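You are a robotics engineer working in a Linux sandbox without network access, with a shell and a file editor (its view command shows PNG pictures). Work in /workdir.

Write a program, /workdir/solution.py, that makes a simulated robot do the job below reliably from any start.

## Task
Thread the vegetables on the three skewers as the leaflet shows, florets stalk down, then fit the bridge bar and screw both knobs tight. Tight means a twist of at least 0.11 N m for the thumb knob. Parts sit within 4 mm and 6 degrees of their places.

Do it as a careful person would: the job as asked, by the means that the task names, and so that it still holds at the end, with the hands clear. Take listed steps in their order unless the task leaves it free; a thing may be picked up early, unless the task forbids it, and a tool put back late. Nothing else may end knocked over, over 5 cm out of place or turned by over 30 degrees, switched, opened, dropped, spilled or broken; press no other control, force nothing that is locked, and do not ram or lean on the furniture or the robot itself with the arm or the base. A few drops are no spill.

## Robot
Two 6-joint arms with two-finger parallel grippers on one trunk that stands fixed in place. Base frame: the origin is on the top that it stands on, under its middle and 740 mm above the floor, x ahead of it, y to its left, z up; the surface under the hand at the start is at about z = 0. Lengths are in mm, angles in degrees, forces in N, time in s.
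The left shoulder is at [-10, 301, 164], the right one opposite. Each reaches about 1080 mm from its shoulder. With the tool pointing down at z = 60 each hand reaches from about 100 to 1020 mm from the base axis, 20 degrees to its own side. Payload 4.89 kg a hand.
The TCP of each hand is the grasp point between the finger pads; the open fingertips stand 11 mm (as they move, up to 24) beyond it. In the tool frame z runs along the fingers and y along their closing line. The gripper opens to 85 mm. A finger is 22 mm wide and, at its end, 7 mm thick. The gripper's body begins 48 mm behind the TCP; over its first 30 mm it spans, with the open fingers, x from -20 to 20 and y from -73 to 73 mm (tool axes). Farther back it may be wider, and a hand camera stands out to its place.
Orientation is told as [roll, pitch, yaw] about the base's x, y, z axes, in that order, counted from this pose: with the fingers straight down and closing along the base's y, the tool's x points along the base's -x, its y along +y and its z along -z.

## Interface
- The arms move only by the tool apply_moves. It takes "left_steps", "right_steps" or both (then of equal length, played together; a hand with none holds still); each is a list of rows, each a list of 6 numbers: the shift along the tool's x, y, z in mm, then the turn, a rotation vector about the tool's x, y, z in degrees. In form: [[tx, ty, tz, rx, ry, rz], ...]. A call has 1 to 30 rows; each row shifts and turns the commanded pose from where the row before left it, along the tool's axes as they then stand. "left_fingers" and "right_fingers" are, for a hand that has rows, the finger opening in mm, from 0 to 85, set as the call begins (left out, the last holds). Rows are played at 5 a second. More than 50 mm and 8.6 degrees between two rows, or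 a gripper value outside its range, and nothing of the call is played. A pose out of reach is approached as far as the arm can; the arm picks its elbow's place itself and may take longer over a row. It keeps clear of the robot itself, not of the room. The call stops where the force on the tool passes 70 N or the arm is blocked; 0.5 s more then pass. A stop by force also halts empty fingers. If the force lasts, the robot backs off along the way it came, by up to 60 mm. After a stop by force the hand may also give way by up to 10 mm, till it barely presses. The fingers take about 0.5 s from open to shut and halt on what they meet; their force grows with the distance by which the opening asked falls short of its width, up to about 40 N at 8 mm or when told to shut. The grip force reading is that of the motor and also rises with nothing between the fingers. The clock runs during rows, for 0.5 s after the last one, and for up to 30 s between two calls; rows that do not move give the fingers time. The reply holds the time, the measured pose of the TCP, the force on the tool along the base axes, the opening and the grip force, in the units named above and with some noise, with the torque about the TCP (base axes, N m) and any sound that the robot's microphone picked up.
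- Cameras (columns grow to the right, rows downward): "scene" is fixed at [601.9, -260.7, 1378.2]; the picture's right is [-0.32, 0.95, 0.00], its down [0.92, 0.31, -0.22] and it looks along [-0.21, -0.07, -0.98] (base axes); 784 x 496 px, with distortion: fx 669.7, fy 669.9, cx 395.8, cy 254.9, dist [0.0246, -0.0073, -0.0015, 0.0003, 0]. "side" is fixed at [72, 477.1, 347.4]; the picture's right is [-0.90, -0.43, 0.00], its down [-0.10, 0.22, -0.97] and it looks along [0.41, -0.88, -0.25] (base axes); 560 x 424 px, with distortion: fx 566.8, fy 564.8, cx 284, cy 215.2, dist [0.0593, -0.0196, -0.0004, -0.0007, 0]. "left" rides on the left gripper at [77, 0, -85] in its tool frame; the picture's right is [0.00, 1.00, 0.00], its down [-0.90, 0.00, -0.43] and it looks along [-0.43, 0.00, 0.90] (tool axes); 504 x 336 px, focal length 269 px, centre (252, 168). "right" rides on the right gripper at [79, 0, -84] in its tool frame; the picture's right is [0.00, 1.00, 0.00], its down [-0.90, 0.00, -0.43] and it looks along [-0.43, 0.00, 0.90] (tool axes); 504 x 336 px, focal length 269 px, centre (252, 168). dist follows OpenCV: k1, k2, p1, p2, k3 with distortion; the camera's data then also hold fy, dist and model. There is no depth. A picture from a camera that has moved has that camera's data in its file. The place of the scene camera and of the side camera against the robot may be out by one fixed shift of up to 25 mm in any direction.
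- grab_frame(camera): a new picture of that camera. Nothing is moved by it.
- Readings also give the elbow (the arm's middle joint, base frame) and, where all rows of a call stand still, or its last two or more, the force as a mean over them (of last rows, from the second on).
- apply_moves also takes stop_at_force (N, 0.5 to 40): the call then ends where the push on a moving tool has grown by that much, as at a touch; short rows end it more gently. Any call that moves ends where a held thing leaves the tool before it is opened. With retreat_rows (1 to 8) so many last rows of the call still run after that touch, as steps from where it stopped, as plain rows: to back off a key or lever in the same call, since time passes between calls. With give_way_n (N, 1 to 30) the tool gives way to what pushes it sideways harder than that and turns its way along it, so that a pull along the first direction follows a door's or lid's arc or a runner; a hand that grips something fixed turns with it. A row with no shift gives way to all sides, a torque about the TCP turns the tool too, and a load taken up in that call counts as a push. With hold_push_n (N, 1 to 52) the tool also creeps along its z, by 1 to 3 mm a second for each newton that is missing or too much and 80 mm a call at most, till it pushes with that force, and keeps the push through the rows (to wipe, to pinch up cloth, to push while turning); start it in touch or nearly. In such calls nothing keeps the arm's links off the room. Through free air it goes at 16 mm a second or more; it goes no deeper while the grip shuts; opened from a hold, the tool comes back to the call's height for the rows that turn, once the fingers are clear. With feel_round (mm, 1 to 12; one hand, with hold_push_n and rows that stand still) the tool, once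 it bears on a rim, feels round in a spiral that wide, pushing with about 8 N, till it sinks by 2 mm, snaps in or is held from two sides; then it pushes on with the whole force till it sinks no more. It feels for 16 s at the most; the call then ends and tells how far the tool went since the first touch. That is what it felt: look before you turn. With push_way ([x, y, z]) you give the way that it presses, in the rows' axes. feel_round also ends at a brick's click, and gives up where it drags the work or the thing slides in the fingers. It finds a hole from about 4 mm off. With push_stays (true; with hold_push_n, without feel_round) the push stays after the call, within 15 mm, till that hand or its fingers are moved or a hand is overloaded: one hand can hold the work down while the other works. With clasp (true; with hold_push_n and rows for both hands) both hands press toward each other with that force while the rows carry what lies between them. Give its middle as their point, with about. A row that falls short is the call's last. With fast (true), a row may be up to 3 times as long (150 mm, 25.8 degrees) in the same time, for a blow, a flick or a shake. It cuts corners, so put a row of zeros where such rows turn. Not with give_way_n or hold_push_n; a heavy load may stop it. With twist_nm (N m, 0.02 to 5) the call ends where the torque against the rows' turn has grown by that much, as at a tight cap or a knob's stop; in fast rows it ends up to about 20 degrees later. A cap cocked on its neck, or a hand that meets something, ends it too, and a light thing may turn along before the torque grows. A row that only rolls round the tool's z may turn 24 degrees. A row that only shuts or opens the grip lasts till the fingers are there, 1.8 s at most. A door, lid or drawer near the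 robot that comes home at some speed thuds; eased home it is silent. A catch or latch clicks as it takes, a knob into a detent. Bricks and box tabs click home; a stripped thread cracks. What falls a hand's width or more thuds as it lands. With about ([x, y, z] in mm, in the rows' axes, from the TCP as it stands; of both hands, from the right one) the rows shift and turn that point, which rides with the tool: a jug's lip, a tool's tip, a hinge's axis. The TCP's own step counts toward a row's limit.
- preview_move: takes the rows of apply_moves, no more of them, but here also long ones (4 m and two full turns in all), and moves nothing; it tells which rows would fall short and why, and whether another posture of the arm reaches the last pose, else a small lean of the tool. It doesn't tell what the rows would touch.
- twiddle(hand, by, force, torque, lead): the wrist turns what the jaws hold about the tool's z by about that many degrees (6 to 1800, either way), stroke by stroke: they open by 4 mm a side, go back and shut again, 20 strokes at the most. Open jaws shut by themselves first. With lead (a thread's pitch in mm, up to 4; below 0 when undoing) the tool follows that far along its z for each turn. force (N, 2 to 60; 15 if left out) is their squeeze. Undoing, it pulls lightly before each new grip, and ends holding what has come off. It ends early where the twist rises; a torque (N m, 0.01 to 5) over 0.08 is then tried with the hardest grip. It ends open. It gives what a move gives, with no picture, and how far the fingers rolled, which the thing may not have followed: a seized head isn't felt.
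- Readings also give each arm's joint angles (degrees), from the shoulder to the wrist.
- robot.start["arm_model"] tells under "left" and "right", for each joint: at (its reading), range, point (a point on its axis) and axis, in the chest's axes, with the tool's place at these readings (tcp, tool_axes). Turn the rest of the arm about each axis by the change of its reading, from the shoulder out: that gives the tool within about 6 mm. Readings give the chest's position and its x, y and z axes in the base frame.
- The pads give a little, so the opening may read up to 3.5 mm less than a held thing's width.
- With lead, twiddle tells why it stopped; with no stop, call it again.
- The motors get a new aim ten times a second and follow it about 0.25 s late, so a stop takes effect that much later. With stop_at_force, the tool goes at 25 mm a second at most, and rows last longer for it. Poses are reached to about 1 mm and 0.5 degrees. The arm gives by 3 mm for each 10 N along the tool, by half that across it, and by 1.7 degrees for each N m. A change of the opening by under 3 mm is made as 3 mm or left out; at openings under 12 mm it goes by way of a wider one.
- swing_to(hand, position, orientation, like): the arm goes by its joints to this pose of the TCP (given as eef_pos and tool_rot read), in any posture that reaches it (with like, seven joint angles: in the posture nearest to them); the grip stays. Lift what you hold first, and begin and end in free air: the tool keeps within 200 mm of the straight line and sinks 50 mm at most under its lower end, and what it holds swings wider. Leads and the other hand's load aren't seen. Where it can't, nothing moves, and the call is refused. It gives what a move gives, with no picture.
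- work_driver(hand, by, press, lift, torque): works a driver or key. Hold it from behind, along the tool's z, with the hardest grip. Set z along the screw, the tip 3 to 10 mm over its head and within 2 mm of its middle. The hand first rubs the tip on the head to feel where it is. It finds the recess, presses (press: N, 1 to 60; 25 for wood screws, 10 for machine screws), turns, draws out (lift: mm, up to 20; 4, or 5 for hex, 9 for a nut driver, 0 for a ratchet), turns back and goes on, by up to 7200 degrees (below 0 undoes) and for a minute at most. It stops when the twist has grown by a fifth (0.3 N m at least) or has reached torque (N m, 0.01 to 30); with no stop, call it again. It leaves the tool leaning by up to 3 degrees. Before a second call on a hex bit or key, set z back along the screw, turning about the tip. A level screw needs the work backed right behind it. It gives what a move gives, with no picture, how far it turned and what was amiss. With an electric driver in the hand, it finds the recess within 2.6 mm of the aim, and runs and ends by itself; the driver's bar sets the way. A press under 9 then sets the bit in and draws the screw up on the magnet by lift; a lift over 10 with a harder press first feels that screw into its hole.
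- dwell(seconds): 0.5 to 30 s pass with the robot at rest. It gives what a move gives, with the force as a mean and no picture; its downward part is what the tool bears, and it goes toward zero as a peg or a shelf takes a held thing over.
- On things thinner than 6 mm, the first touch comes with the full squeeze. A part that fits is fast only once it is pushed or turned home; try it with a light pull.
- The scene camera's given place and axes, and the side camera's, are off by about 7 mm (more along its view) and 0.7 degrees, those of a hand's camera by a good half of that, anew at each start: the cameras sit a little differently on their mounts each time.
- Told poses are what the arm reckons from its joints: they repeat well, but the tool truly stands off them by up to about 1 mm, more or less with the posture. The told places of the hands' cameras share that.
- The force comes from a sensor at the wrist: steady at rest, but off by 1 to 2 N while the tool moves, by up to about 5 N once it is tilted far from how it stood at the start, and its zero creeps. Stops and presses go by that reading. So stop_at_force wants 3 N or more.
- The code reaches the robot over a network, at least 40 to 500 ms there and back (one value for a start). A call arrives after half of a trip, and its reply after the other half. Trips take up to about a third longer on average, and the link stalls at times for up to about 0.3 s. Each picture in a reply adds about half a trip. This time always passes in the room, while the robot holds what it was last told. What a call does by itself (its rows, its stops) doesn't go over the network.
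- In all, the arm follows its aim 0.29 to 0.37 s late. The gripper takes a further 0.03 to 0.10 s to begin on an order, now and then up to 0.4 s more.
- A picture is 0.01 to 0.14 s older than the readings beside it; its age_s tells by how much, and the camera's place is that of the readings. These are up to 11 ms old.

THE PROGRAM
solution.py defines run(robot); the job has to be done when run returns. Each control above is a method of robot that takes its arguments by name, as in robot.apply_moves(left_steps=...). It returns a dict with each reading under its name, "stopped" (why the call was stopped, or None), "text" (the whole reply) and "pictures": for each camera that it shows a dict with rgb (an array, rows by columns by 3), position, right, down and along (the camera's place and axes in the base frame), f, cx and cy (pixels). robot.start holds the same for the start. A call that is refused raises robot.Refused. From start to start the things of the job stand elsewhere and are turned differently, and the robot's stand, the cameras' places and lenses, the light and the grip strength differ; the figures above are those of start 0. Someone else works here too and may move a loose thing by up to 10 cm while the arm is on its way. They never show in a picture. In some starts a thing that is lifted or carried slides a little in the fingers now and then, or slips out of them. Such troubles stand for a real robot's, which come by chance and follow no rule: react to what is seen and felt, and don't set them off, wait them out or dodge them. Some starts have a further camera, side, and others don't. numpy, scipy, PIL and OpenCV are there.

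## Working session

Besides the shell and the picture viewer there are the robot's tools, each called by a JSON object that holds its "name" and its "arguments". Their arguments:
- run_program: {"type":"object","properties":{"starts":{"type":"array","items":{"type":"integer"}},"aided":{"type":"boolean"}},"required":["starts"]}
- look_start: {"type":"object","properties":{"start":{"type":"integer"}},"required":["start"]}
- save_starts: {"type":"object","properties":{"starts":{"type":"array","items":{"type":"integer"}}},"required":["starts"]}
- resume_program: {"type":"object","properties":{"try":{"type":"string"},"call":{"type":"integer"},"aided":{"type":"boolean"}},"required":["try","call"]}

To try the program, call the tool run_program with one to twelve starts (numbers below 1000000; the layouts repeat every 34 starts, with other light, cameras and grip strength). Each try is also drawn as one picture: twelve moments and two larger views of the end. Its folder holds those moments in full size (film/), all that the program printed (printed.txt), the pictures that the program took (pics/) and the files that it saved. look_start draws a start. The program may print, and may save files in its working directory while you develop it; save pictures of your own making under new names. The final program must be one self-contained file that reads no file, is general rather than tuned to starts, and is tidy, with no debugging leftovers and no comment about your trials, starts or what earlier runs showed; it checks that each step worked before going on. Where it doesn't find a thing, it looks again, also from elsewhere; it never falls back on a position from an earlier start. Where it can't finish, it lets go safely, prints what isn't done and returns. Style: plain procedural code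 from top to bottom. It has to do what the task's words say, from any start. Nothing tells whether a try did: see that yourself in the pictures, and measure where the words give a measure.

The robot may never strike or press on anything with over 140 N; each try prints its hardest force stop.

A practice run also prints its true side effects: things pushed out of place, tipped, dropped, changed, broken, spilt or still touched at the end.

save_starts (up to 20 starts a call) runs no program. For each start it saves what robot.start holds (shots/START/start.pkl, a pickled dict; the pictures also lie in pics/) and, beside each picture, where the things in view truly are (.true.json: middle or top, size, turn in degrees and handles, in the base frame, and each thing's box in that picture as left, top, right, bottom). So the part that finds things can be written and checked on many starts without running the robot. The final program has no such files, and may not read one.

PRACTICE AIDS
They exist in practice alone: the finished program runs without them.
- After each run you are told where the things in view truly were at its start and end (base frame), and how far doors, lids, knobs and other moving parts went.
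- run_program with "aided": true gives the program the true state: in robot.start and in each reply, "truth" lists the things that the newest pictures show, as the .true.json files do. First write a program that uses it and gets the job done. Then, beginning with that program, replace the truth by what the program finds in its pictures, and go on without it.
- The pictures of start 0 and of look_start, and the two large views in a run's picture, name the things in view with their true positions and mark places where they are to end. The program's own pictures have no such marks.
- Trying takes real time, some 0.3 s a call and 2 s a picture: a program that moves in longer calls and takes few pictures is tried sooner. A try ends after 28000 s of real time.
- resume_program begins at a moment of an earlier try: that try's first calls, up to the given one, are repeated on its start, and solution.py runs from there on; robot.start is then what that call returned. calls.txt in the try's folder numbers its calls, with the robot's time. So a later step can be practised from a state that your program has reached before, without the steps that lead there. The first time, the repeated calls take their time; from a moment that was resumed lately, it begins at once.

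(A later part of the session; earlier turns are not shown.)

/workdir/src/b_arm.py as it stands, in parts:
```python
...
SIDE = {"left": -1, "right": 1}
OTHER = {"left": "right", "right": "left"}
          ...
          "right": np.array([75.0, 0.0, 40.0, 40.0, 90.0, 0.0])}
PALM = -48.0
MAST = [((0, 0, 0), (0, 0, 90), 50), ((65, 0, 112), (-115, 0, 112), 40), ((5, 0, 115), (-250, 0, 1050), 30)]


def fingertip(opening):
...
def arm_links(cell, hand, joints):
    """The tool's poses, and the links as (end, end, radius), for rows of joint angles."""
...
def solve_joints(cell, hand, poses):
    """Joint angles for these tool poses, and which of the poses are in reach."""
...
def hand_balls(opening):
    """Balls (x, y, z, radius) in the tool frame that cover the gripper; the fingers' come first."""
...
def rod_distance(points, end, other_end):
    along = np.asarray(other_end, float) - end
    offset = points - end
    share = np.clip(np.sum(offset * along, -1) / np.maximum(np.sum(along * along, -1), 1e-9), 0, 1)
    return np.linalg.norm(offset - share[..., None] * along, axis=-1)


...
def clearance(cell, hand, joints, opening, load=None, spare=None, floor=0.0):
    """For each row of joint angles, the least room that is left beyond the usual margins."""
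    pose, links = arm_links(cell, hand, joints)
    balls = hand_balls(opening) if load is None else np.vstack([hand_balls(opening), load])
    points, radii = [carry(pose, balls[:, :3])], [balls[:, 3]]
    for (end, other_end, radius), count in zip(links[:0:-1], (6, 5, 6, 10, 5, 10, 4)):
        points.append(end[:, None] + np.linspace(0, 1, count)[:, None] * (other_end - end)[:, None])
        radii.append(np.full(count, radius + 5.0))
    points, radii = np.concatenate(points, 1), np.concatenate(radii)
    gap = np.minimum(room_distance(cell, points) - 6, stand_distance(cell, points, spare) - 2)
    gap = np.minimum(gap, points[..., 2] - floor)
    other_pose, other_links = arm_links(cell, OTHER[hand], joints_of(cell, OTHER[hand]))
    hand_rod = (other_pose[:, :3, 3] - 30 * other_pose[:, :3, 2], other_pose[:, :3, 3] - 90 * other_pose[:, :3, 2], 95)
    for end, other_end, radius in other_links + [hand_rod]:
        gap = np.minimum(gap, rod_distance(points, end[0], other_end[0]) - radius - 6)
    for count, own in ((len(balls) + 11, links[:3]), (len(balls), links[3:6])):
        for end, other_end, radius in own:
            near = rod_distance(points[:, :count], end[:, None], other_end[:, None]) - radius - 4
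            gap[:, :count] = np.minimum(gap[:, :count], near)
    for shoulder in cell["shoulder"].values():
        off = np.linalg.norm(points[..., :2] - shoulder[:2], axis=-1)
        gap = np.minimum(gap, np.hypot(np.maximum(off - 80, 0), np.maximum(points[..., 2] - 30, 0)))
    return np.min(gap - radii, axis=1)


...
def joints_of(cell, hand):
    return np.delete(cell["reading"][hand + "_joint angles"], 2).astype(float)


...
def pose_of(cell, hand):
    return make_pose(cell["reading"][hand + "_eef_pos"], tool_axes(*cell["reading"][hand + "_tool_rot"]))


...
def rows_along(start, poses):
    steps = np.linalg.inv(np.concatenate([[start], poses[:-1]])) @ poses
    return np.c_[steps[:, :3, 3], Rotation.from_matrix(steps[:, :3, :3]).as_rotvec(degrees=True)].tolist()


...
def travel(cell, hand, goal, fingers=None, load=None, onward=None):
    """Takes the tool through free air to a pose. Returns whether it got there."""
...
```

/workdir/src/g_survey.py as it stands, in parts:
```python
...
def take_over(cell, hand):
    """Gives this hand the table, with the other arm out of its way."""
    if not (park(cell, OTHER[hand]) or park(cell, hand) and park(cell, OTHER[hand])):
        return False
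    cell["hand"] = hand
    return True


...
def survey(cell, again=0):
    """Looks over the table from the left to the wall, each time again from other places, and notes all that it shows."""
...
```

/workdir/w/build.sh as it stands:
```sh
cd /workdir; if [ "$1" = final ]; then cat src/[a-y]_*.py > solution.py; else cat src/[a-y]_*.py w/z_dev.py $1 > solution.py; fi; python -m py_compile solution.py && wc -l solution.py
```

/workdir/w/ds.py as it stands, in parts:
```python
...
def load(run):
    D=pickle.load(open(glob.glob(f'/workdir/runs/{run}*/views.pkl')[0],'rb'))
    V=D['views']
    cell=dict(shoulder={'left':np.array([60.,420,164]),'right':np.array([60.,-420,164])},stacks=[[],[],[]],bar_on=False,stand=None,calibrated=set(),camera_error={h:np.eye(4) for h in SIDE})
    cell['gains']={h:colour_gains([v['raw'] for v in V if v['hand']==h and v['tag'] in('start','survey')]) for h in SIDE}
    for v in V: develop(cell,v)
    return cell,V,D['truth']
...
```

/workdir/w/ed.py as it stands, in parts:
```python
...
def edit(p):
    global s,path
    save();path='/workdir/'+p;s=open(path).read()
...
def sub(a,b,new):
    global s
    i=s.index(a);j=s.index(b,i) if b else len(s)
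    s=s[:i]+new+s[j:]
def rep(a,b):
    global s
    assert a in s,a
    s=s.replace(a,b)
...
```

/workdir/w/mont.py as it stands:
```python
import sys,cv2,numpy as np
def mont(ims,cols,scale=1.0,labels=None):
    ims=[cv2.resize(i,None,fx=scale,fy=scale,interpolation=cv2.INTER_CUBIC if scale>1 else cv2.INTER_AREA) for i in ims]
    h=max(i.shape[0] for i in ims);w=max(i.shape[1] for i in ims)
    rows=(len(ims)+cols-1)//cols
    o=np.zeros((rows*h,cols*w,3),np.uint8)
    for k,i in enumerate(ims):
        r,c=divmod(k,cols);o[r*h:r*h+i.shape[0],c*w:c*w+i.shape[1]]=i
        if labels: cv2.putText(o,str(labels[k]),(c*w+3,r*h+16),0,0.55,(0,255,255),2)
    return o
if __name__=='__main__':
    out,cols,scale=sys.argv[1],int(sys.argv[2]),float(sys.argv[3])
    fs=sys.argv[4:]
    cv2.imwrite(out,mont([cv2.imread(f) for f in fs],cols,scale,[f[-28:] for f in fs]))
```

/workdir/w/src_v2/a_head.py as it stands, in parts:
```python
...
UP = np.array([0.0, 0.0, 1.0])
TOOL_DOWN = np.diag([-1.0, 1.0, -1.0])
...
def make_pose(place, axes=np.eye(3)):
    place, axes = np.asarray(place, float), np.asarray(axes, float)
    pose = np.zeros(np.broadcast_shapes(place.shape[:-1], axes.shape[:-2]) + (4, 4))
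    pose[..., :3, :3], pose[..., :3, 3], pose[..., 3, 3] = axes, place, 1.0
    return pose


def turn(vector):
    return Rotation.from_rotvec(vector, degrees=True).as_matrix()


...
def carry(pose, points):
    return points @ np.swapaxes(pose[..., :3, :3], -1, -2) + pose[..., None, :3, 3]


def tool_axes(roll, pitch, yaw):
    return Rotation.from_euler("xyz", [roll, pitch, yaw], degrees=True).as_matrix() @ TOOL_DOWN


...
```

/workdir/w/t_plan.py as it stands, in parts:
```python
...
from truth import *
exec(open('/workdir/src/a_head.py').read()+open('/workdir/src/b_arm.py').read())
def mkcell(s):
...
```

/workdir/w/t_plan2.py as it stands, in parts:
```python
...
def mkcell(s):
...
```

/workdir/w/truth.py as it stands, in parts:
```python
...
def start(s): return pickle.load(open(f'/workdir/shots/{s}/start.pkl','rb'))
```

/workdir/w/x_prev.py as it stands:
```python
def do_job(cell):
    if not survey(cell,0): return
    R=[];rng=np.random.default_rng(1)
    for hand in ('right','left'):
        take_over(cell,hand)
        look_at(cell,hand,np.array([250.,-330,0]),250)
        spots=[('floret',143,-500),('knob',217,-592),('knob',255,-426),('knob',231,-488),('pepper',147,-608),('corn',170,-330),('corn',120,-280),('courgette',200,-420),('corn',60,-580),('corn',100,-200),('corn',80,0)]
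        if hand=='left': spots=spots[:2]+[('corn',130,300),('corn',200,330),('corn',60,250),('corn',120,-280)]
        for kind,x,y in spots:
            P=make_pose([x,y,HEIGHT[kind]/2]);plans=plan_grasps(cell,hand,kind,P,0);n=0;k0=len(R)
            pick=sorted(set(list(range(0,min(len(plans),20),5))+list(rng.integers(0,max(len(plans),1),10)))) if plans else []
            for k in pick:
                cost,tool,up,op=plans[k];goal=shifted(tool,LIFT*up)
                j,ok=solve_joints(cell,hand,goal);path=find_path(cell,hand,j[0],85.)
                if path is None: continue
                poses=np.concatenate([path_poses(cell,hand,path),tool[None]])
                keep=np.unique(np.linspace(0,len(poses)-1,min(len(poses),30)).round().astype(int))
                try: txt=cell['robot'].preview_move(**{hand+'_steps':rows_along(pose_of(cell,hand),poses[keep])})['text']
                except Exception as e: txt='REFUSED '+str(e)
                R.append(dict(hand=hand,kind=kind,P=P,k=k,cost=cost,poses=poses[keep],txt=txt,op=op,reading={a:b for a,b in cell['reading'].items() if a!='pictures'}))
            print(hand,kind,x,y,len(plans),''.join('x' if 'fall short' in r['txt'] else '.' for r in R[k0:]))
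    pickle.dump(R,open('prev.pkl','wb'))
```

```bash
cd /workdir && cat w/ds.py w/ed.py w/t_plan2.py w/truth.py; ls w runs shots | head -150
```

```text
import sys,pickle,glob,os
sys.path.insert(0,'/workdir/w')
from mont import mont
for f in sorted(glob.glob('/workdir/src/[a-y]_*.py')): exec(compile(open(f).read(),f,'exec'))
def load(run):
    D=pickle.load(open(glob.glob(f'/workdir/runs/{run}*/views.pkl')[0],'rb'))
    V=D['views']
    cell=dict(shoulder={'left':np.array([60.,420,164]),'right':np.array([60.,-420,164])},stacks=[[],[],[]],bar_on=False,stand=None,calibrated=set(),camera_error={h:np.eye(4) for h in SIDE})
    cell['gains']={h:colour_gains([v['raw'] for v in V if v['hand']==h and v['tag'] in('start','survey')]) for h in SIDE}
    for v in V: develop(cell,v)
    return cell,V,D['truth']
def bgr(v): return np.clip(v['rgb'][...,::-1],0,255).astype('u1').copy()
def crop(v,c,r=45,k=2,im=None):
    u=project(v,np.array(c,float))
    return cv2.resize(cv2.getRectSubPix(bgr(v) if im is None else im,(2*r,2*r),(float(u[0]-.5),float(u[1]-.5))),None,fx=k,fy=k,interpolation=cv2.INTER_CUBIC)
def loadc(run):
    f=f'/workdir/w/cal_{run}.pkl'
    cell,V,T=load(run)
    if not os.path.exists(f):
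        for h in SIDE:
            vs=[v for v in V if v['hand']==h]
            if len(vs)>3: calibrate(cell,h,vs)
        pickle.dump(cell['camera_error'],open(f,'wb'))
    cell['camera_error']=pickle.load(open(f,'rb'));cell['calibrated']=set(SIDE)
    for v in V: develop(cell,v)
    return cell,V,T
def ortho(v,pose,xr,yr,z=0,k=4):
    X,Y=np.meshgrid(np.arange(xr[0],xr[1],1/k)+.5/k,np.arange(yr[0],yr[1],1/k)+.5/k)
    P=carry(pose,np.stack([X,Y,0*X+z],-1).reshape(-1,3)).reshape(X.shape+(3,))
    u=project(v,P).astype('f4')-.5
    return cv2.remap(bgr(v),u[...,0],u[...,1],cv2.INTER_CUBIC)
def grid(im,xr,yr,k,xs=(),ys=(),c=(0,255,255)):
    o=im.copy()
    for x in xs: o[::3,int((x-xr[0])*k)]=c
    for y in ys: o[int((y-yr[0])*k),::3]=c
    return o
def tpose(t): return make_pose(t['centre'],turn([0,0,t['yaw']]))
np.set_printoptions(precision=2,suppress=True,linewidth=160)
COL={'wood':(40,80,120),'white':(230,230,230),'tray':(255,80,0),'corn':(0,160,255),'flesh':(0,255,0),'peel':(0,110,0),'pepper':(0,0,255),'floret':(255,0,255),'knob':(160,160,0)}
def cmap(M):
    o=sum(M[k][...,None]*np.array(c) for k,c in COL.items());return np.clip(o,0,255).astype('u1')
KIND={'corn':'corn','pepp':'pepper','cour':'courgette','core':'floret','thum':'knob','brid':'bar','roas':'stand'}
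def overlay(v,kind,P,r=45,k=3,reach=3,c=None):
    c=P[:3,3] if c is None else c
    u=project(v,np.array(c,float));im=crop(v,c,r,k)
    for pts,out,mat,role in contours(kind,P,v):
        px=project(v,pts);off,pl=nearest_edges(v,px,out,mat,role,reach)
        for p,e,w in zip(px,px+out*off[:,None],pl):
            q=((p-u+r)*k).astype(int);cv2.circle(im,tuple(q.tolist()),1,(0,255,255),-1)
            q=((e-u+r)*k).astype(int)
            if w>.3: cv2.circle(im,tuple(q.tolist()),1,(255,0,0),-1)
    return im
def fs(s): return ' '.join('%s%.2f'%(k[0],s[k]) for k in sorted(s))
def loadj(run,calibrated=True):
    """a run of the full pipeline"""
    D=pickle.load(open(glob.glob(f'/workdir/runs/{run}*/views.pkl')[0],'rb'))
    cell=D['cell'];V=D['views']
    if not calibrated: cell['calibrated']=set();cell['camera_error']={h:np.eye(4) for h in SIDE}
    for n,v in enumerate(V): develop(cell,v);v['n']=n
    cell['survey']=[v for v in V if v['tag'] in('start','survey')]
    return cell,V,D
def tthing(T,kind,p=None):
    c=[t for t in T if KIND.get(t['name'][:4])==kind]
    return c if p is None else min(c,key=lambda t:np.linalg.norm(np.array(t['centre'])-p))
s=path=None
def edit(p):
    global s,path
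    save();path='/workdir/'+p;s=open(path).read()
def save():
    if path: open(path,'w').write(s)
def sub(a,b,new):
    global s
    i=s.index(a);j=s.index(b,i) if b else len(s)
    s=s[:i]+new+s[j:]
def rep(a,b):
    global s
    assert a in s,a
    s=s.replace(a,b)
import atexit;atexit.register(save)
from ds import *
import time
from truth import things,start
LF={15:(535,-350),16:(519,-400),17:(529,-345),25:(539,-350),28:(542,-353),30:(540,-455),31:(529,-335),33:(533,-330),21:(513,-357),6:(513,-402),20:(518,-774)}
def mkcell(s):
    st=start(s);T=things(s)
    S=[t for t in T if t['name']=='roasting stand'][0]
    nom=min((-140,-240,-440,-540),key=lambda n:abs(n-S['centre'][1]))
    cell=dict(reading=st,shoulder={'left':np.array([60.,420,164]),'right':np.array([60.,-420,164])},far_wall=740,side_wall=nom-398,leaflets=[(LF.get(s,(532,))[0]-2,LF.get(s,(0,nom-210))[1]-3,LF.get(s,(0,nom-210))[1]+423),(570,nom+510,nom+960)],stacks=[[],[],[]],bar_on=False,
      stand=make_pose(S['centre'][:2]+[0],turn([0,0,S['yaw']%180-180])),parts=[],hand=None,hold=None,chart=dict(wood=np.ones(MAP.shape[:2]),white=np.zeros(MAP.shape[:2])))
    cell['shoulder']={h:np.add(st["arm_model"][h]["point"][0], st["chest position"]) for h in SIDE}
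    cell["mount"] = {hand: np.linalg.inv(pose_of(cell, hand)) @ camera_pose(st["pictures"][hand]) for hand in SIDE}
    for t in T:
        k=KIND.get(t['name'][:4])
        if k and k!='stand': cell['parts'].append(dict(kind=k,pose=make_pose(t['centre'],turn([0,0,t['yaw']])@turn([t['tilt'],0,0])),score=1,**{'hands failed':[]}))
    return as_if_parked(as_if_parked(cell,'left'),'right'),T
if __name__=='__main__':
  for s in map(int,sys.argv[1:]):
    cell,T=mkcell(s);t0=time.process_time();out=[]
    for p in cell['parts']:
        k=p['kind'];idx=1 if k=='bar' else 0
        c={}
        if os.environ.get('HARD') and p['pose'][0,3]<520: continue
        for h in SIDE:
            pl=plan_grasps(cell,h,k,p['pose'],idx);c[h]=round(float(pl[0][0]),1) if pl else None
        if min(v if v is not None else 99 for v in c.values())>2: out.append((k,p['pose'][:2,3].astype(int).tolist(),int(round(tilt(p['pose']))),c['left'],c['right']))
    th={h:[len(plan_threading(cell,h,k,make_pose([0,0,fingertip(WIDTH[k])-GRIP_DEPTH[k]],TOOL_DOWN),i)) for k,i in(('pepper',0),('pepper',2),('bar',1),('knob',0),('knob',2))] for h in SIDE}
    print(s,cell['stand'][:2,3].astype(int),'%.1fs'%(time.process_time()-t0),out,flush=True)
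import json,glob,pickle,numpy as np
def things(s):
    th={}
    for f in glob.glob(f'/workdir/shots/{s}/pics/*.true.json'):
        for t in json.load(open(f))['things']:
            th[(t['name'],tuple(t['centre']))]=t
    return list(th.values())
def start(s): return pickle.load(open(f'/workdir/shots/{s}/start.pkl','rb'))
runs:
003_start12
004_start12
005_start0
006_start20
006_start3
006_start6
007_start12
008_start12
009_start6
010_start12
011_start12
012_start12
013_start12
014_start12
015_start10
015_start17
015_start30
016_start13
016_start30
017_start30

shots:
0
1
10
11
12
13
14
15
16
17
18
19
2
20
21
22
23
24
25
26
27
28
29
3
30
31
32
33
4
5
6
7
8
9

w:
a.png
b.png
build.sh
c.png
cal_006_start20.pkl
cal_006_start3.pkl
cal_006_start6.pkl
cam.py
d.png
dev_base.py
dev_data.py
dev_grip.py
dev_phys.py
ds.py
e1.py
ed.py
kin0.py
lib0.py
mont.py
plan2.txt
src_v1
src_v2
stat.py
t1.py
t2.py
t3.py
t_cal.py
t_cal2.py
t_plan.py
t_plan2.py
truth.py
x_hard.py
x_prev.py
x_torque.py
z_dev.py
```

View /workdir/shots/30/pics/000_scene.png

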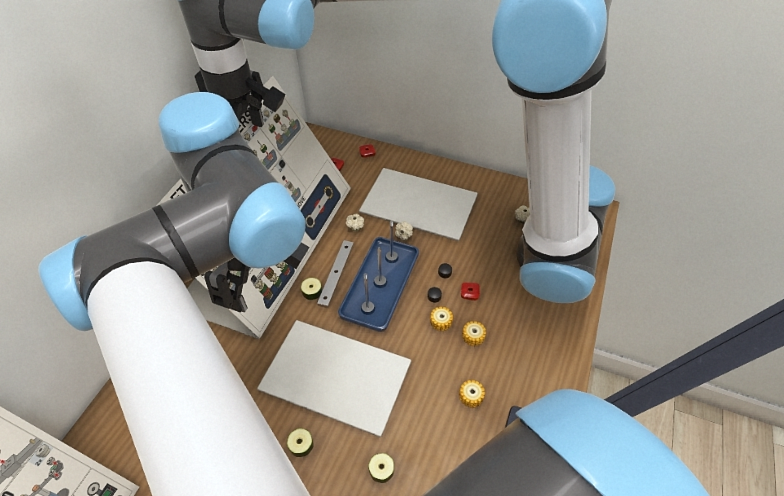

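```bash
cd /workdir && ls shots/30/pics runs/016_start30 | head -40; cat > w/t1.py <<'E'
from ds import *
R=pickle.load(open('runs/017_start30/prev.pkl','rb'))
print(len(R))
import re,collections
c=collections.Counter()
for r in R:
    t=r['txt']
    if 'fall short' in t: c[re.sub(r'[-\d.]+','N',t)[:420]]+=1
for k,v in c.most_common(12): print(v,k,'\n')
print([r['txt'] for r in R if 'fall short' not in r['txt']][0])
E
python w/t1.py
```

```text
runs/016_start30:
calls.txt
film
film.png
pics
printed.txt
solution.py
views.pkl

shots/30/pics:
000_left.json
000_left.png
000_left.true.json
000_right.json
000_right.png
000_right.true.json
000_scene.json
000_scene.png
000_scene.true.json
000_side.json
000_side.png
000_side.true.json
176
16 right hand would fall short: row N (row N: the arm would meet the robot's body; short by N mm and N degrees; no clear posture reaches the last pose from here; it does with the tool turned by [N, N, N] degrees about the base axes) 

7 left hand would fall short: row N, N (row N: the arm would meet the other arm; short by N mm and N degrees; no clear posture reaches the last pose from here) 

5 right hand would fall short: row N (row N: the arm would meet the robot's body; short by N mm and N degrees; no clear posture reaches the last pose from here) 

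4 left hand would fall short: row N (row N: the arm would meet the robot's body; short by N mm and N degrees; no clear posture reaches the last pose from here; it does with the tool turned by [N, N, N] degrees about the base axes) 

3 right hand would fall short: row N, N, N (row N: the arm would meet the robot's body; short by N mm and N degrees; no clear posture reaches the last pose from here) 

3 right hand would fall short: row N, N (row N: the arm would meet the robot's body; short by N mm and N degrees; no clear posture reaches the last pose from here; it does with the tool turned by [N, N, N] degrees about the base axes) 

3 left hand would fall short: row N (row N: the arm would meet the robot's body; short by N mm and N degrees; another posture of the arm reaches the last pose) 

2 right hand would fall short: row N, N, N (row N: the arm would meet the robot's body; short by N mm and N degrees; no clear posture reaches the last pose from here; it does with the tool turned by [N, N, N] degrees about the base axes) 

2 left hand would fall short: row N, N, N, N (row N: the arm would meet the other arm; short by N mm and N degrees; no clear posture reaches the last pose from here) 

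2 left hand would fall short: row N, N, N, N, N, N (row N: the arm would meet the robot's body; short by N mm and N degrees; no clear posture reaches the last pose from here) 

2 left hand would fall short: row N, N, N (row N: the arm would meet the robot's body; short by N mm and N degrees; no clear posture reaches the last pose from here; it does with the tool turned by [N, N, N] degrees about the base axes) 

2 left hand would fall short: row N, N (row N: the arm would meet the other arm; short by N mm and N degrees; no clear posture reaches the last pose from here; it does with the tool turned by [N, N, N] degrees about the base axes) 

every row is in reach
```

```bash
cd /workdir && cat > w/x_prev.py <<'E'


def do_job(cell):
    if not survey(cell,0): return
    R=[];rng=np.random.default_rng(1)
    for hand,count in (('right',700),('left',350)):
        take_over(cell,hand)
        for op,place,yaw in ((55,[330,-470,200],0),(55,[330,-380,200],90),(55,[330,-450,200],-90),(5,[330,-470,200],0)):
            if not travel(cell,hand,make_pose(place,tool_axes(0,20 if hand=='right' else 0,0)@turn(yaw*UP)) if hand=='right' else make_pose([330,-330,200],tool_axes(-25,0,0)@turn(yaw*UP)),op):
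                print('no way',hand,op,place,yaw);continue
            j0=joints_of(cell,hand);n=0;t0=time.time();k0=len(R)
            for _ in range(200):
                N=400
                a=np.radians(rng.uniform(-110,110,N));r=rng.uniform(95,230,N)
                P=np.c_[60+r*np.cos(a),-420+r*np.sin(a),rng.uniform(15,110,N)]
                w=rng.uniform(0,2*np.pi,N);lean=rng.uniform(0,70,N)
                A=turn(np.c_[np.cos(w),np.sin(w),0*w]*lean[:,None])@turn(rng.uniform(-180,180,N)[:,None]*UP)@TOOL_DOWN
                J,ok=solve_joints(cell,hand,make_pose(P,A));J=J[ok&(abs(J[:,5]-j0[5])<110)]
                room=clearance(cell,hand,J,op,floor=-15.)
                for j in J[(room>-12)&(room<22)][:12]:
                    share=1-np.linspace(1,0,31)[1:]**1.6
                    line=j0+share[:,None]*(j-j0)
                    if clearance(cell,hand,line,op,floor=-15.).min()<-13: continue
                    poses=arm_links(cell,hand,line)[0]
                    try: txt=cell['robot'].preview_move(**{hand+'_steps':rows_along(pose_of(cell,hand),poses)})['text']
                    except Exception as e: txt='REFUSED '+str(e)
                    R.append(dict(hand=hand,op=op,line=line,txt=txt,other=joints_of(cell,OTHER[hand])));n+=1
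                if n>=count/4 or time.time()-t0>240: break
            print(hand,op,n,sum('fall short' in r['txt'] for r in R[k0:]),time.time()-t0,flush=True)
    pickle.dump(R,open('prev.pkl','wb'))
E
sh w/build.sh w/x_prev.py
```

```text
1631 solution.py
```

{"name": "run_program", "arguments": {"starts": [30], "aided": true}}

```text
start 30: the program ran to its end; ended at 230 s after 1187 calls; force stops 0; side effects: none; picture: runs/018_start30/film.png
truly, at the start (base frame, mm): roasting stand middle [372.0, -226.0, 62.0], turned -89.0 degrees; corn cob round middle [164.0, -179.0, 11.0], turned -101.0 degrees; pepper square middle [550.0, -582.0, 6.0], turned 126.0 degrees; courgette round middle [375.0, 117.0, 10.0], turned 27.0 degrees; cored floret middle [371.0, -365.0, 17.0], turned -65.0 degrees; courgette round middle [236.0, 106.0, 10.0], turned -146.0 degrees; cored floret middle [479.0, -347.0, 16.0], turned -131.0 degrees; corn cob round middle [231.0, -188.0, 11.0], turned 2.0 degrees; pepper square middle [198.0, -273.0, 6.0], turned -166.0 degrees; pepper square middle [603.0, -509.0, 6.0], turned 89.0 degrees; courgette round middle [493.0, -162.0, 10.0], turned -72.0 degrees; cored floret middle [142.0, -500.0, 16.0], turned 112.0 degrees; corn cob round middle [136.0, -64.0, 11.0], turned -77.0 degrees; bridge bar middle [466.0, -218.0, 5.0], turned -84.0 degrees; thumb knob middle [259.0, -300.0, 9.0], turned -132.0 degrees; thumb knob middle [261.0, -237.0, 9.0], turned 84.0 degrees
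truly, at the end (base frame, mm): roasting stand middle [372.0, -226.0, 62.0], turned -89.0 degrees; corn cob round middle [164.0, -179.0, 11.0], turned -101.0 degrees; pepper square middle [550.0, -582.0, 6.0], turned 126.0 degrees; courgette round middle [375.0, 117.0, 10.0], turned 27.0 degrees; cored floret middle [371.0, -365.0, 17.0], turned -65.0 degrees; courgette round middle [236.0, 106.0, 10.0], turned -146.0 degrees; cored floret middle [479.0, -347.0, 16.0], turned -131.0 degrees; corn cob round middle [231.0, -188.0, 11.0], turned 2.0 degrees; pepper square middle [198.0, -273.0, 6.0], turned -166.0 degrees; pepper square middle [603.0, -509.0, 6.0], turned 89.0 degrees; courgette round middle [493.0, -162.0, 10.0], turned -72.0 degrees; cored floret middle [142.0, -500.0, 16.0], turned 112.0 degrees; corn cob round middle [136.0, -64.0, 11.0], turned -77.0 degrees; bridge bar middle [466.0, -218.0, 5.0], turned -84.0 degrees; thumb knob middle [259.0, -300.0, 9.0], turned -132.0 degrees; thumb knob middle [261.0, -237.0, 9.0], turned 84.0 degrees
  64   40    measure_stand [ 372.1 -227.4   -0. ] tilt 0.0 yaw -89.5 err [ 0.1 -1.4  0. ] true tilt 0 yaw -89.0 v17
  64   40   learn_camera left True [ 2.8 -1.7 -6.3] [0.01, -0.03, 0.23]
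  64   41  survey True wall -639.0 leaflets [[534.0, -456.0, -30.0], [579.0, 264.0, 522.0]] parts {'corn': 3, 'courgette': 3, 'pepper': 4, 'floret': 6, 'knob': 8, 'bar': 8}
right 55 185 57 22.896279335021973
right 55 175 66 22.603926420211792
right 55 186 54 23.757971048355103
right 5 181 54 22.689794063568115
left 55 94 29 12.580644607543945
left 55 95 29 12.005152702331543
left 55 99 34 13.266427993774414
left 5 96 22 12.467476844787598
Not done: corn in layer 1 of the left skewer, courgette in layer 1 of the middle skewer, pepper in layer 1 of the right skewer, pepper in layer 2 of the left skewer, floret in layer 2 of the middle skewer, courgette in layer 2 of the right skewer, courgette in layer 3 of the left skewer, corn in layer 3 of the middle skewer, floret in layer 3 of the right skewer, floret in layer 4 of the left skewer, pepper in layer 4 of the middle skewer, corn in layer 4 of the right skewer, bridge bar, left knob, right knob
real 210 s cpu 11 s
```

```bash
cd /workdir && cat > w/t1.py <<'E'
from ds import *
import re,collections
R=pickle.load(open('runs/018_start30/prev.pkl','rb'))
cell=dict(shoulder={'left':np.array([60.,420,164]),'right':np.array([60.,-420,164])})
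import truth
st=truth.start(30);cell['shoulder']={h:np.add(st["arm_model"][h]["point"][0], st["chest position"]) for h in SIDE};print(cell['shoulder'])
c=collections.Counter()
for r in R:
    t=r['txt']
    m=re.search(r'fall short: row ([\d, ]+).*?\(row (\d+): ([^;]*); short by (\d+) mm and (\d+)',t)
    r['first']=int(m.group(2)) if m else None;r['why']=m.group(3) if m else t[:30]
    c[r['hand'],r['why']]+=1
print(c)
print([r['txt'] for r in R if r['first']][:5])
def groups(hand,J,op,other):
    pose,links=arm_links(cell,hand,J);balls=hand_balls(op)
    P=carry(pose,balls[:,:3]);rad=balls[:,3]
    G={'finger':(P[:,:12],rad[:12]),'knuckle':(P[:,[12,13,14,15,16,20,21,22,23,24]],rad[[12,13,14,15,16,20,21,22,23,24]]),'palm':(P[:,[17,25]],rad[[17,25]]),'back':(P[:,[18,19,26,27]],rad[[18,19,26,27]]),'cam':(P[:,28:],rad[28:])}
    for name,(a,b,r) in zip(('fore','w1','w2','w3'),links[4:]):
        G[name]=(a[:,None]+np.linspace(0,1,24)[:,None]*(b-a)[:,None],np.full(24,r))
    ol=arm_links(cell,OTHER[hand],other)[1]
    T={'base':links[0],'sh':links[1],'up':links[2]} if hand=='right' else {'obase':ol[0],'osh':ol[1],'oup':ol[2]}
    out={}
    for g,(p,rr) in G.items():
        for t,(a,b,r) in T.items():
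            if g=='fore' and t=='up': continue
            out[g,t]=np.min(rod_distance(p,a[:,None],b[:,None])-r-rr,1)
    return out
for hand in SIDE:
    OK=[];BAD=[]
    for r in R:
        if r['hand']!=hand or r['txt'].startswith('REF'): continue
        g=groups(hand,r['line'],r['op'],r['other']);keys=list(g);A=np.array([g[k] for k in keys]).T
        k=r['first']
        OK.append(A[:k-1] if k else A)
        if k: BAD.append(A[k-1])
    OK=np.vstack(OK);BAD=np.array(BAD)
    lo=OK.min(0);print(hand,len(OK),len(BAD))
    d=BAD-np.percentile(OK,0.0,0)
    who=d.argmin(1)
    for i,k in enumerate(keys):
        if lo[i]<45: print('  ',k,'least ok %.0f'%lo[i],'blamed',(who==i).sum(),np.percentile(BAD[who==i,i],[10,50,90,100]).round() if (who==i).any() else '')
    print(np.percentile(d.min(1),[10,50,75,90,100]))
pickle.dump(R,open('w/prev2.pkl','wb'))
E
python w/t1.py
```

```text
{'left': array([ 60. , 420.1, 164. ]), 'right': array([  60. , -419.9,  164. ])}
Counter({('right', 'every row is in reach'): 496, ('left', 'every row is in reach'): 270, ('right', 'right hand would fall short: r'): 231, ('left', 'left hand would fall short: ro'): 114})
[]
left 11520 0Traceback (most recent call last):
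  File "/workdir/w/t1.py", line 39, in <module>
    d=BAD-np.percentile(OK,0.0,0)
      ~~~^~~~~~~~~~~~~~~~~~~~~~~~
ValueError: operands could not be broadcast together with shapes (0,) (27,) 
```

```bash
cd /workdir && python - <<'E'
import pickle
R=pickle.load(open('runs/018_start30/prev.pkl','rb'))
for r in [r for r in R if 'fall' in r['txt']][:6]: print(r['txt'])
E
```

```text
right hand would fall short: row 27, 28, 29 (row 27: the arm would meet the robot's body; short by 5.0 mm and 1.0 degrees; no clear posture reaches the last pose from here; it does with the tool turned by [-11.0, -6.0, 27.0] degrees about the base axes)
right hand would fall short: row 25, 26, 27, 28 (row 25: the arm would meet the robot's body; short by 3.0 mm and 1.0 degrees; no clear posture reaches the last pose from here; it does with the tool turned by [-10.0, -15.0, 24.0] degrees about the base axes)
right hand would fall short: row 26, 27, 28 (row 26: the arm would meet the robot's body; short by 4.0 mm and 1.0 degrees; no clear posture reaches the last pose from here)
right hand would fall short: row 23, 24, 25, 26, 27, 28, 29 (row 23: the arm would meet the robot's body; short by 7.0 mm and 3.0 degrees; no clear posture reaches the last pose from here)
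right hand would fall short: row 20, 21, 22, 23, 24, 25, 26, 27 (row 20: the arm would meet the robot's body; short by 4.0 mm and 1.0 degrees; no clear posture reaches the last pose from here)
right hand would fall short: row 21, 22, 23, 24, 25, 26, 27, 28 (row 21: the arm would meet the robot's body; short by 3.0 mm and 1.0 degrees; no clear posture reaches the last pose from here)
```

```bash
cd /workdir && sed -i 's/short by (\\d+) mm and (\\d+)/short by ([\\d.]+) mm and ([\\d.]+)/; s/OK.append(A\[:k-1\] if k else A)/OK.append(A[:max(k-1,0)] if k is not None else A[:-3])/; s/if k: BAD.append(A\[k-1\])/if k: BAD.append(A[k])/' w/t1.py && sed -i '/^print(\[r/d' w/t1.py && python w/t1.py
```

```text
{'left': array([ 60. , 420.1, 164. ]), 'right': array([  60. , -419.9,  164. ])}
Counter({('right', 'every row is in reach'): 496, ('left', 'every row is in reach'): 270, ('right', "the arm would meet the robot's body"): 231, ('left', 'the arm would meet the other arm'): 63, ('left', "the arm would meet the robot's body"): 51})
left 9526 114
   ('finger', 'obase') least ok 8 blamed 23 [11. 23. 29. 40.]
   ('finger', 'osh') least ok 18 blamed 1 [22. 22. 22. 22.]
   ('knuckle', 'obase') least ok 6 blamed 23 [ 5. 15. 26. 37.]
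   ('knuckle', 'osh') least ok 8 blamed 18 [ 7. 10. 17. 21.]
   ('palm', 'obase') least ok 19 blamed 1 [28. 28. 28. 28.]
   ('palm', 'osh') least ok 20 blamed 0 
   ('back', 'obase') least ok 5 blamed 2 [ 6. 19. 33. 36.]
   ('back', 'osh') least ok 7 blamed 8 [ 5. 12. 21. 22.]
   ('back', 'oup') least ok 34 blamed 0 
   ('cam', 'obase') least ok -1 blamed 4 [-1.  3.  7.  8.]
   ('cam', 'osh') least ok 6 blamed 29 [ 4.  9. 16. 19.]
   ('cam', 'oup') least ok 32 blamed 0 
   ('w2', 'obase') least ok 19 blamed 0 
   ('w2', 'osh') least ok 30 blamed 1 [22. 22. 22. 22.]
   ('w2', 'oup') least ok 7 blamed 0 
   ('w3', 'obase') least ok 15 blamed 0 
   ('w3', 'osh') least ok 24 blamed 4 [22. 26. 29. 29.]
   ('w3', 'oup') least ok -2 blamed 0 
[-2.09  4.98 12.11 19.29 32.51]
right 18606 231
   ('finger', 'base') least ok 1 blamed 46 [20. 29. 34. 37.]
   ('finger', 'sh') least ok 15 blamed 10 [10. 18. 39. 45.]
   ('finger', 'up') least ok 32 blamed 12 [27. 31. 34. 37.]
   ('knuckle', 'base') least ok 12 blamed 10 [13. 28. 38. 45.]
   ('knuckle', 'sh') least ok 5 blamed 7 [ 3.  8. 22. 24.]
   ('knuckle', 'up') least ok 27 blamed 61 [25. 29. 35. 49.]
   ('palm', 'base') least ok 35 blamed 7 [34. 49. 55. 59.]
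   ('palm', 'sh') least ok 23 blamed 3 [23. 27. 36. 38.]
   ('palm', 'up') least ok 34 blamed 1 [40. 40. 40. 40.]
   ('back', 'base') least ok 30 blamed 0 
   ('back', 'sh') least ok 4 blamed 1 [11. 11. 11. 11.]
   ('back', 'up') least ok 28 blamed 7 [21. 24. 45. 54.]
   ('cam', 'base') least ok 1 blamed 0 
   ('cam', 'sh') least ok -3 blamed 4 [2. 4. 6. 6.]
   ('cam', 'up') least ok 19 blamed 30 [17. 21. 35. 44.]
   ('fore', 'base') least ok 11 blamed 1 [14. 14. 14. 14.]
   ('fore', 'sh') least ok 38 blamed 0 
   ('w1', 'base') least ok 10 blamed 0 
   ('w1', 'sh') least ok 38 blamed 0 
   ('w1', 'up') least ok 37 blamed 19 [37. 39. 49. 62.]
   ('w2', 'sh') least ok 16 blamed 1 [12. 12. 12. 12.]
   ('w2', 'up') least ok 7 blamed 2 [7. 7. 8. 8.]
   ('w3', 'sh') least ok 28 blamed 1 [22. 22. 22. 22.]
[-2.82  3.99 17.2  27.87 35.83]
```

```bash
cd /workdir && cat > w/t2.py <<'E'
from ds import *
R=pickle.load(open('w/prev2.pkl','rb'))
cell=dict(shoulder={'left':np.array([60.,420,164]),'right':np.array([60.,-420,164])})
rows=[]
for r in R:
    if r['txt'].startswith('REF'): continue
    k=r['first']
    for i,y in ([(k-1,0),(k,1),(k-4,0)] if k is not None else [(27,0),(22,0),(17,0)]):
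        if i>=0: rows.append((r['hand'],r['line'][i],r['op'],r['other'],y,r['why']))
def prep(hand):
    S=[x for x in rows if x[0]==hand];J=np.array([x[1] for x in S]);op=np.array([x[2] for x in S]);y=np.array([x[4] for x in S])
    pose,links=arm_links(cell,hand,J);tl=links if hand=='right' else arm_links(cell,'right',np.array([x[3] for x in S]))[1]
    return dict(J=J,op=op,y=y,pose=pose,links=links,tl=tl,why=np.array([x[5] for x in S]))
D={h:prep(h) for h in SIDE}
pickle.dump(D,open('w/prev3.pkl','wb'))
# where do the refused poses lie: closest point to each target
for h in SIDE:
    d=D[h];print(h,len(d['y']),d['y'].sum())
G=['finger','knuckle','palm','back','cam','fore','w1','w2','w3']
idx={'finger':list(range(12)),'knuckle':[12,13,14,15,16,20,21,22,23,24],'palm':[17,25],'back':[18,19,26,27],'cam':[28,29]}
for h in SIDE:
    d=D[h];B=np.array([hand_balls(o) for o in d['op']]);P=carry(d['pose'],B[...,:3]);d['G']={g:(P[:,i],B[:,i,3]) for g,i in idx.items()}
    for name,(a,b,r) in zip(('fore','w1','w2','w3'),d['links'][4:]): d['G'][name]=(a[:,None]+np.linspace(0,1,16)[:,None]*(b-a)[:,None],np.full((len(a),16),r))
def dist(x,h,full=False):
    d=D[h];tl=d['tl'];sh=tl[1][0];ac=(tl[1][1]-sh)/168;up=(tl[2][1]-tl[2][0])/425
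    T=[(sh+x[0]*UP,sh+x[1]*UP,x[2]),(sh+x[3]*ac,sh+x[4]*ac,x[5]),(sh+x[6]*ac,sh+x[6]*ac+425*up,x[7])]
    out=[];names=[]
    for gi,g in enumerate(G):
        p,r=d['G'][g]
        for ti,(a,b,rr) in enumerate(T):
            if h=='right' and g=='fore' and ti==2: continue
            out.append(np.min(rod_distance(p,a[:,None],b[:,None])-r,1)-rr-x[11+gi]-(x[20] if h=='left' else 0));names.append((g,ti))
        off=np.linalg.norm(p[...,:2]-sh[:,None,:2],axis=-1)
        out.append(np.min(np.hypot(np.maximum(off-x[8],0),np.maximum(p[...,2]-x[9],0))-r,1)-x[10]-x[11+gi]);names.append((g,3))
    out=np.array(out)
    return (out,names) if full else out.min(0)
x0=np.array([-130,30,74,0,168,70,138,80,80,60,15]+[0]*9+[0],float)
def loss(x,s):
    L=[np.sqrt(np.logaddexp(0,np.clip(dist(x,h),-25,25)*(2*D[h]['y']-1)/s)) for h in SIDE]
    return np.r_[np.hstack(L),(x-x0)/60]
x=x0
for s in(6,3,1.5,1): x=optimize.least_squares(loss,x,args=(s,),diff_step=None,x_scale=5,max_nfev=25).x;print(x.round(),[( (dist(x,h)*(2*D[h]['y']-1)>3).sum(),(dist(x,h)*(2*D[h]['y']-1)>8).sum()) for h in SIDE],flush=True)
for h in SIDE:
    o,n=dist(x,h,True);e=o.min(0)*(2*D[h]['y']-1)
    for k in np.argsort(-e)[:14]: print(h,D[h]['y'][k],n[o[:,k].argmin()],o[:,k].min().round(),D[h]['op'][k],D[h]['J'][k].round(),D[h]['pose'][k,:3,3].round(),D[h]['why'][k][-9:])
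E
time python w/t2.py
```

```text
left 1152 114
right 2181 231
[-130.   -6.   57.   12.  152.   66.  140.   76.   88.   67.   -0.    5.    5.   -0.   -1.   -5.    0.   -0.  -18.  -26.    8.] [(np.int64(52), np.int64(13)), (np.int64(105), np.int64(25))]
[-130.   23.   59.   11.  151.   71.  139.   81.   99.   75.   -7.    3.    2.   -0.   -3.   -7.   25.    1.  -24.  -32.    8.] [(np.int64(37), np.int64(4)), (np.int64(45), np.int64(3))]
[-130.   18.   59.   12.  157.   72.  139.   82.  104.   79.  -11.    4.    1.    0.   -3.   -7.   30.   -0.  -28.  -34.    9.] [(np.int64(31), np.int64(1)), (np.int64(36), np.int64(1))]
[-130.   21.   57.   12.  157.   72.  138.   83.  107.   80.  -11.    4.    0.    0.   -4.   -7.   30.   -0.  -27.  -34.    9.] [(np.int64(22), np.int64(1)), (np.int64(33), np.int64(1))]
left 1 ('cam', 1) 11.0 55 [ 72.  43.  77. 132. 104.  81.] [ 229. -338.   64.] other arm
left 0 ('knuckle', 1) -8.0 5 [72. 41. 68. 89. 78. 38.] [  88. -265.   99.] other arm
left 0 ('knuckle', 1) -7.0 5 [ 72.  35.  84. 123.  78.  42.] [ 106. -302.   92.] other arm
left 0 ('knuckle', 1) -7.0 5 [ 75.  35.  83. 131.  95.  20.] [ 147. -324.  113.] other arm
left 1 ('cam', 1) 6.0 55 [ 72.  37.  79. 115.  88.  90.] [ 139. -293.   90.] other arm
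left 1 ('cam', 1) 5.0 55 [ 75.  32.  90. 125.  93. 121.] [ 121. -262.   87.] other arm
left 1 ('cam', 1) 5.0 5 [ 74.  37.  88. 136. 103. 142.] [ 185. -291.   58.] other arm
left 1 ('cam', 1) 5.0 5 [66. 55. 54. 65. 69. 88.] [ 114. -248.   47.] other arm
left 1 ('finger', 3) 5.0 55 [ 71.  43.  96. 176.  91. -36.] [ 184. -355.   45.] ot's body
left 1 ('cam', 1) 4.0 5 [ 78.  35.  84. 115. 114. 137.] [ 167. -244.   91.] other arm
left 0 ('knuckle', 1) -4.0 5 [ 76.  43.  68. 109. 105.  65.] [ 167. -323.  103.] other arm
left 1 ('finger', 3) 4.0 55 [ 62.  47. 108. 206.  57. 157.] [ 156. -319.   44.] ot's body
left 0 ('knuckle', 1) -4.0 5 [ 71.  40.  87. 152.  85.  13.] [ 172. -363.   71.] other arm
left 1 ('back', 1) 4.0 55 [ 75.  41.  82. 125.  92. -77.] [ 133. -306.   35.] other arm
right 1 ('finger', 3) 9.0 55 [-68. -21. 153. 102. 130. -75.] [  91. -553.   91.] ot's body
right 0 ('fore', 0) -7.0 55 [-61. -47. 161. 121.  94. -65.] [ 251. -520.   71.]  in reach
right 1 ('knuckle', 1) 7.0 55 [ 16. -29. 153.  95. 125.  65.] [ 169. -394.   96.] ot's body
right 0 ('cam', 1) -6.0 5 [  3. -25. 160. 115. 143.   8.] [ 202. -472.   98.]  in reach
right 1 ('knuckle', 2) 6.0 55 [ -13.  -12.  150.   94.   79. -131.] [ 181. -265.   50.] ot's body
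right 1 ('knuckle', 1) 6.0 55 [ 79. -16. 146.  85. 125. 113.] [  88. -310.  109.] ot's body
right 0 ('cam', 1) -5.0 5 [-43. -46. 156. 105.  91. -33.] [ 249. -421.   74.]  in reach
right 1 ('knuckle', 2) 5.0 55 [  8. -35. 148.  91.  92. -44.] [ 156. -278.   95.] ot's body
right 1 ('fore', 1) 5.0 5 [  63.  -21.  159.  136.  116. -111.] [ 128. -230.   48.] ot's body
right 1 ('fore', 0) 5.0 5 [ 30. -34. 159. 123.  89.  17.] [ 142. -215.   44.] ot's body
right 0 ('knuckle', 1) -5.0 55 [-31. -34. 152.  94. 108.  76.] [ 181. -422.   81.] ot's body
right 1 ('finger', 3) 5.0 55 [-35. -13. 143.  81. 117.  56.] [ 160. -463.  109.] ot's body
right 1 ('knuckle', 2) 5.0 55 [-39.   1. 150.  96.  84. -72.] [ 202. -330.   25.] ot's body
right 0 ('cam', 2) -5.0 55 [-49. -34. 156. 101.  80. -48.] [ 263. -383.   52.]  in reach
real	1m49.901s
user	1m51.855s
sys	0m5.608s
```

```bash
cd /workdir && cp -r src w/src_v3 && cat > w/e1.py <<'E'
from ed import *
edit('src/b_arm.py')
rep('''PALM = -48.0
''','''PALM = -48.0
HAND_MARGINS = (0.0, 8.0, 29.0, 4.0, 4.0, 4.0)
ARM_FOOT = (100.0, 70.0)
''')
sub('''    other_pose, other_links = arm_links(cell, OTHER[hand], joints_of(cell, OTHER[hand]))
    hand_rod''','''    return np.min(gap - radii, axis=1)''','''    other_pose, other_links = arm_links(cell, OTHER[hand], joints_of(cell, OTHER[hand]))
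    hand_rod = (other_pose[:, :3, 3] - 30 * other_pose[:, :3, 2], other_pose[:, :3, 3] - 90 * other_pose[:, :3, 2], 95)
    is_hand = np.arange(len(radii)) < len(balls)
    for (end, other_end, radius), margin in itertools.zip_longest(other_links + [hand_rod], HAND_MARGINS, fillvalue=4.0):
        gap = np.minimum(gap, rod_distance(points, end[0], other_end[0]) - radius - 7 - margin * is_hand)
    own = [(slice(len(balls)), link, margin) for link, margin in zip(links, HAND_MARGINS)]
    own += [(slice(len(balls), len(balls) + 11), link, 4.0) for link in links[:3]]
    for some, (end, other_end, radius), margin in own + [(slice(len(balls) + 11, len(balls) + 27), links[0], 16.0)]:
        gap[:, some] = np.minimum(gap[:, some], rod_distance(points[:, some], end[:, None], other_end[:, None]) - radius - margin)
    for shoulder in cell["shoulder"].values():
        off = np.linalg.norm(points[..., :2] - shoulder[:2], axis=-1)
        gap = np.minimum(gap, np.hypot(np.maximum(off - ARM_FOOT[0], 0), np.maximum(points[..., 2] - ARM_FOOT[1], 0)))
''')
E
cd w && python e1.py && cd .. && cat > w/t1.py <<'E'
from ds import *
from t_plan2 import mkcell
R=pickle.load(open('w/prev2.pkl','rb'))
cell,T=mkcell(30);cell['stand']=None;cell['leaflets']=[];cell['side_wall']=-2000
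for hand in SIDE:
    ok=[];bad=[]
    for r in R:
        if r['hand']!=hand or r['txt'].startswith('REF'): continue
        cell['reading']=dict(cell['reading'],**{OTHER[hand]+'_joint angles':np.insert(r['other'],2,0)})
        c=clearance(cell,hand,r['line'],r['op'],floor=-200.);k=r['first']
        if k: bad.append(c[k]);ok.append(c[:k].min())
        elif k is None: ok.append(c[:-3].min())
    print(hand,'ok',np.percentile(ok,[0,1,5,10,25]),'bad',np.percentile(bad,[0,10,50,75,90,97,100]))
E
python w/t1.py; python w/t_plan2.py 30 5 14 15 23 0 13 24 4 8 18
```

```text
left ok [-14.   -10.55  -7.17  -5.68  -1.76] bad [-14.81  -9.58  -4.93  -1.31   1.35   4.12   6.64]
right ok [-11.23  -9.49  -6.5   -4.77  -0.29] bad [-15.    -7.68  -3.66  -0.33   2.4    4.77  12.65]
30 [ 372 -226] 21.6s [('pepper', [550, -582], 0, None, 5.9), ('floret', [371, -365], 56, 4.7, 5.6), ('pepper', [603, -509], 0, None, None), ('floret', [142, -500], 0, None, 8.0)]
5 [ 296 -193] 23.3s [('courgette', [132, 10], 0, 4.2, 4.2), ('floret', [164, -380], 0, 4.3, 7.3), ('knob', [120, -53], 0, 11.2, 11.2)]
14 [ 361 -255] 21.3s [('pepper', [151, -506], 0, None, 6.7), ('courgette', [135, 40], 0, 2.8, 2.8), ('pepper', [365, -599], 0, None, 4.2), ('floret', [547, -531], 0, None, 2.4)]
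15 [ 331 -119] 23.5s [('pepper', [161, -344], 0, 2.2, 5.4), ('floret', [605, -474], 0, 11.2, 7.0)]
23 [ 360 -144] 24.0s [('knob', [147, -326], 0, 9.2, 12.3)]
0 [ 353 -418] 21.8s [('pepper', [163, -565], 0, 9.8, 5.1), ('courgette', [186, -502], 0, 5.1, 4.0)]
13 [ 368 -540] 19.7s [('pepper', [147, -608], 0, None, 2.2), ('courgette', [223, -358], 0, 2.4, 2.4), ('knob', [231, -488], 0, 11.2, 11.2)]
24 [ 368 -140] 24.3s [('pepper', [408, -473], 0, 3.9, 7.5), ('floret', [508, -411], 0, 2.4, 2.7), ('knob', [100, -54], 0, 12.3, 12.9)]
4 [ 368 -140] 20.8s [('pepper', [549, -393], 0, 8.0, None), ('courgette', [109, 62], 0, 3.9, 3.9), ('pepper', [191, -436], 0, 3.9, 8.8), ('knob', [146, -32], 0, 9.4, 9.4)]
8 [ 368 -140] 20.5s [('floret', [537, -461], 0, 3.6, 5.1)]
18 [ 368 -240] 22.4s [('pepper', [177, -521], 0, 9.7, 3.9), ('floret', [502, -553], 0, None, 2.4), ('pepper', [194, -418], 0, 3.6, 5.1)]
```

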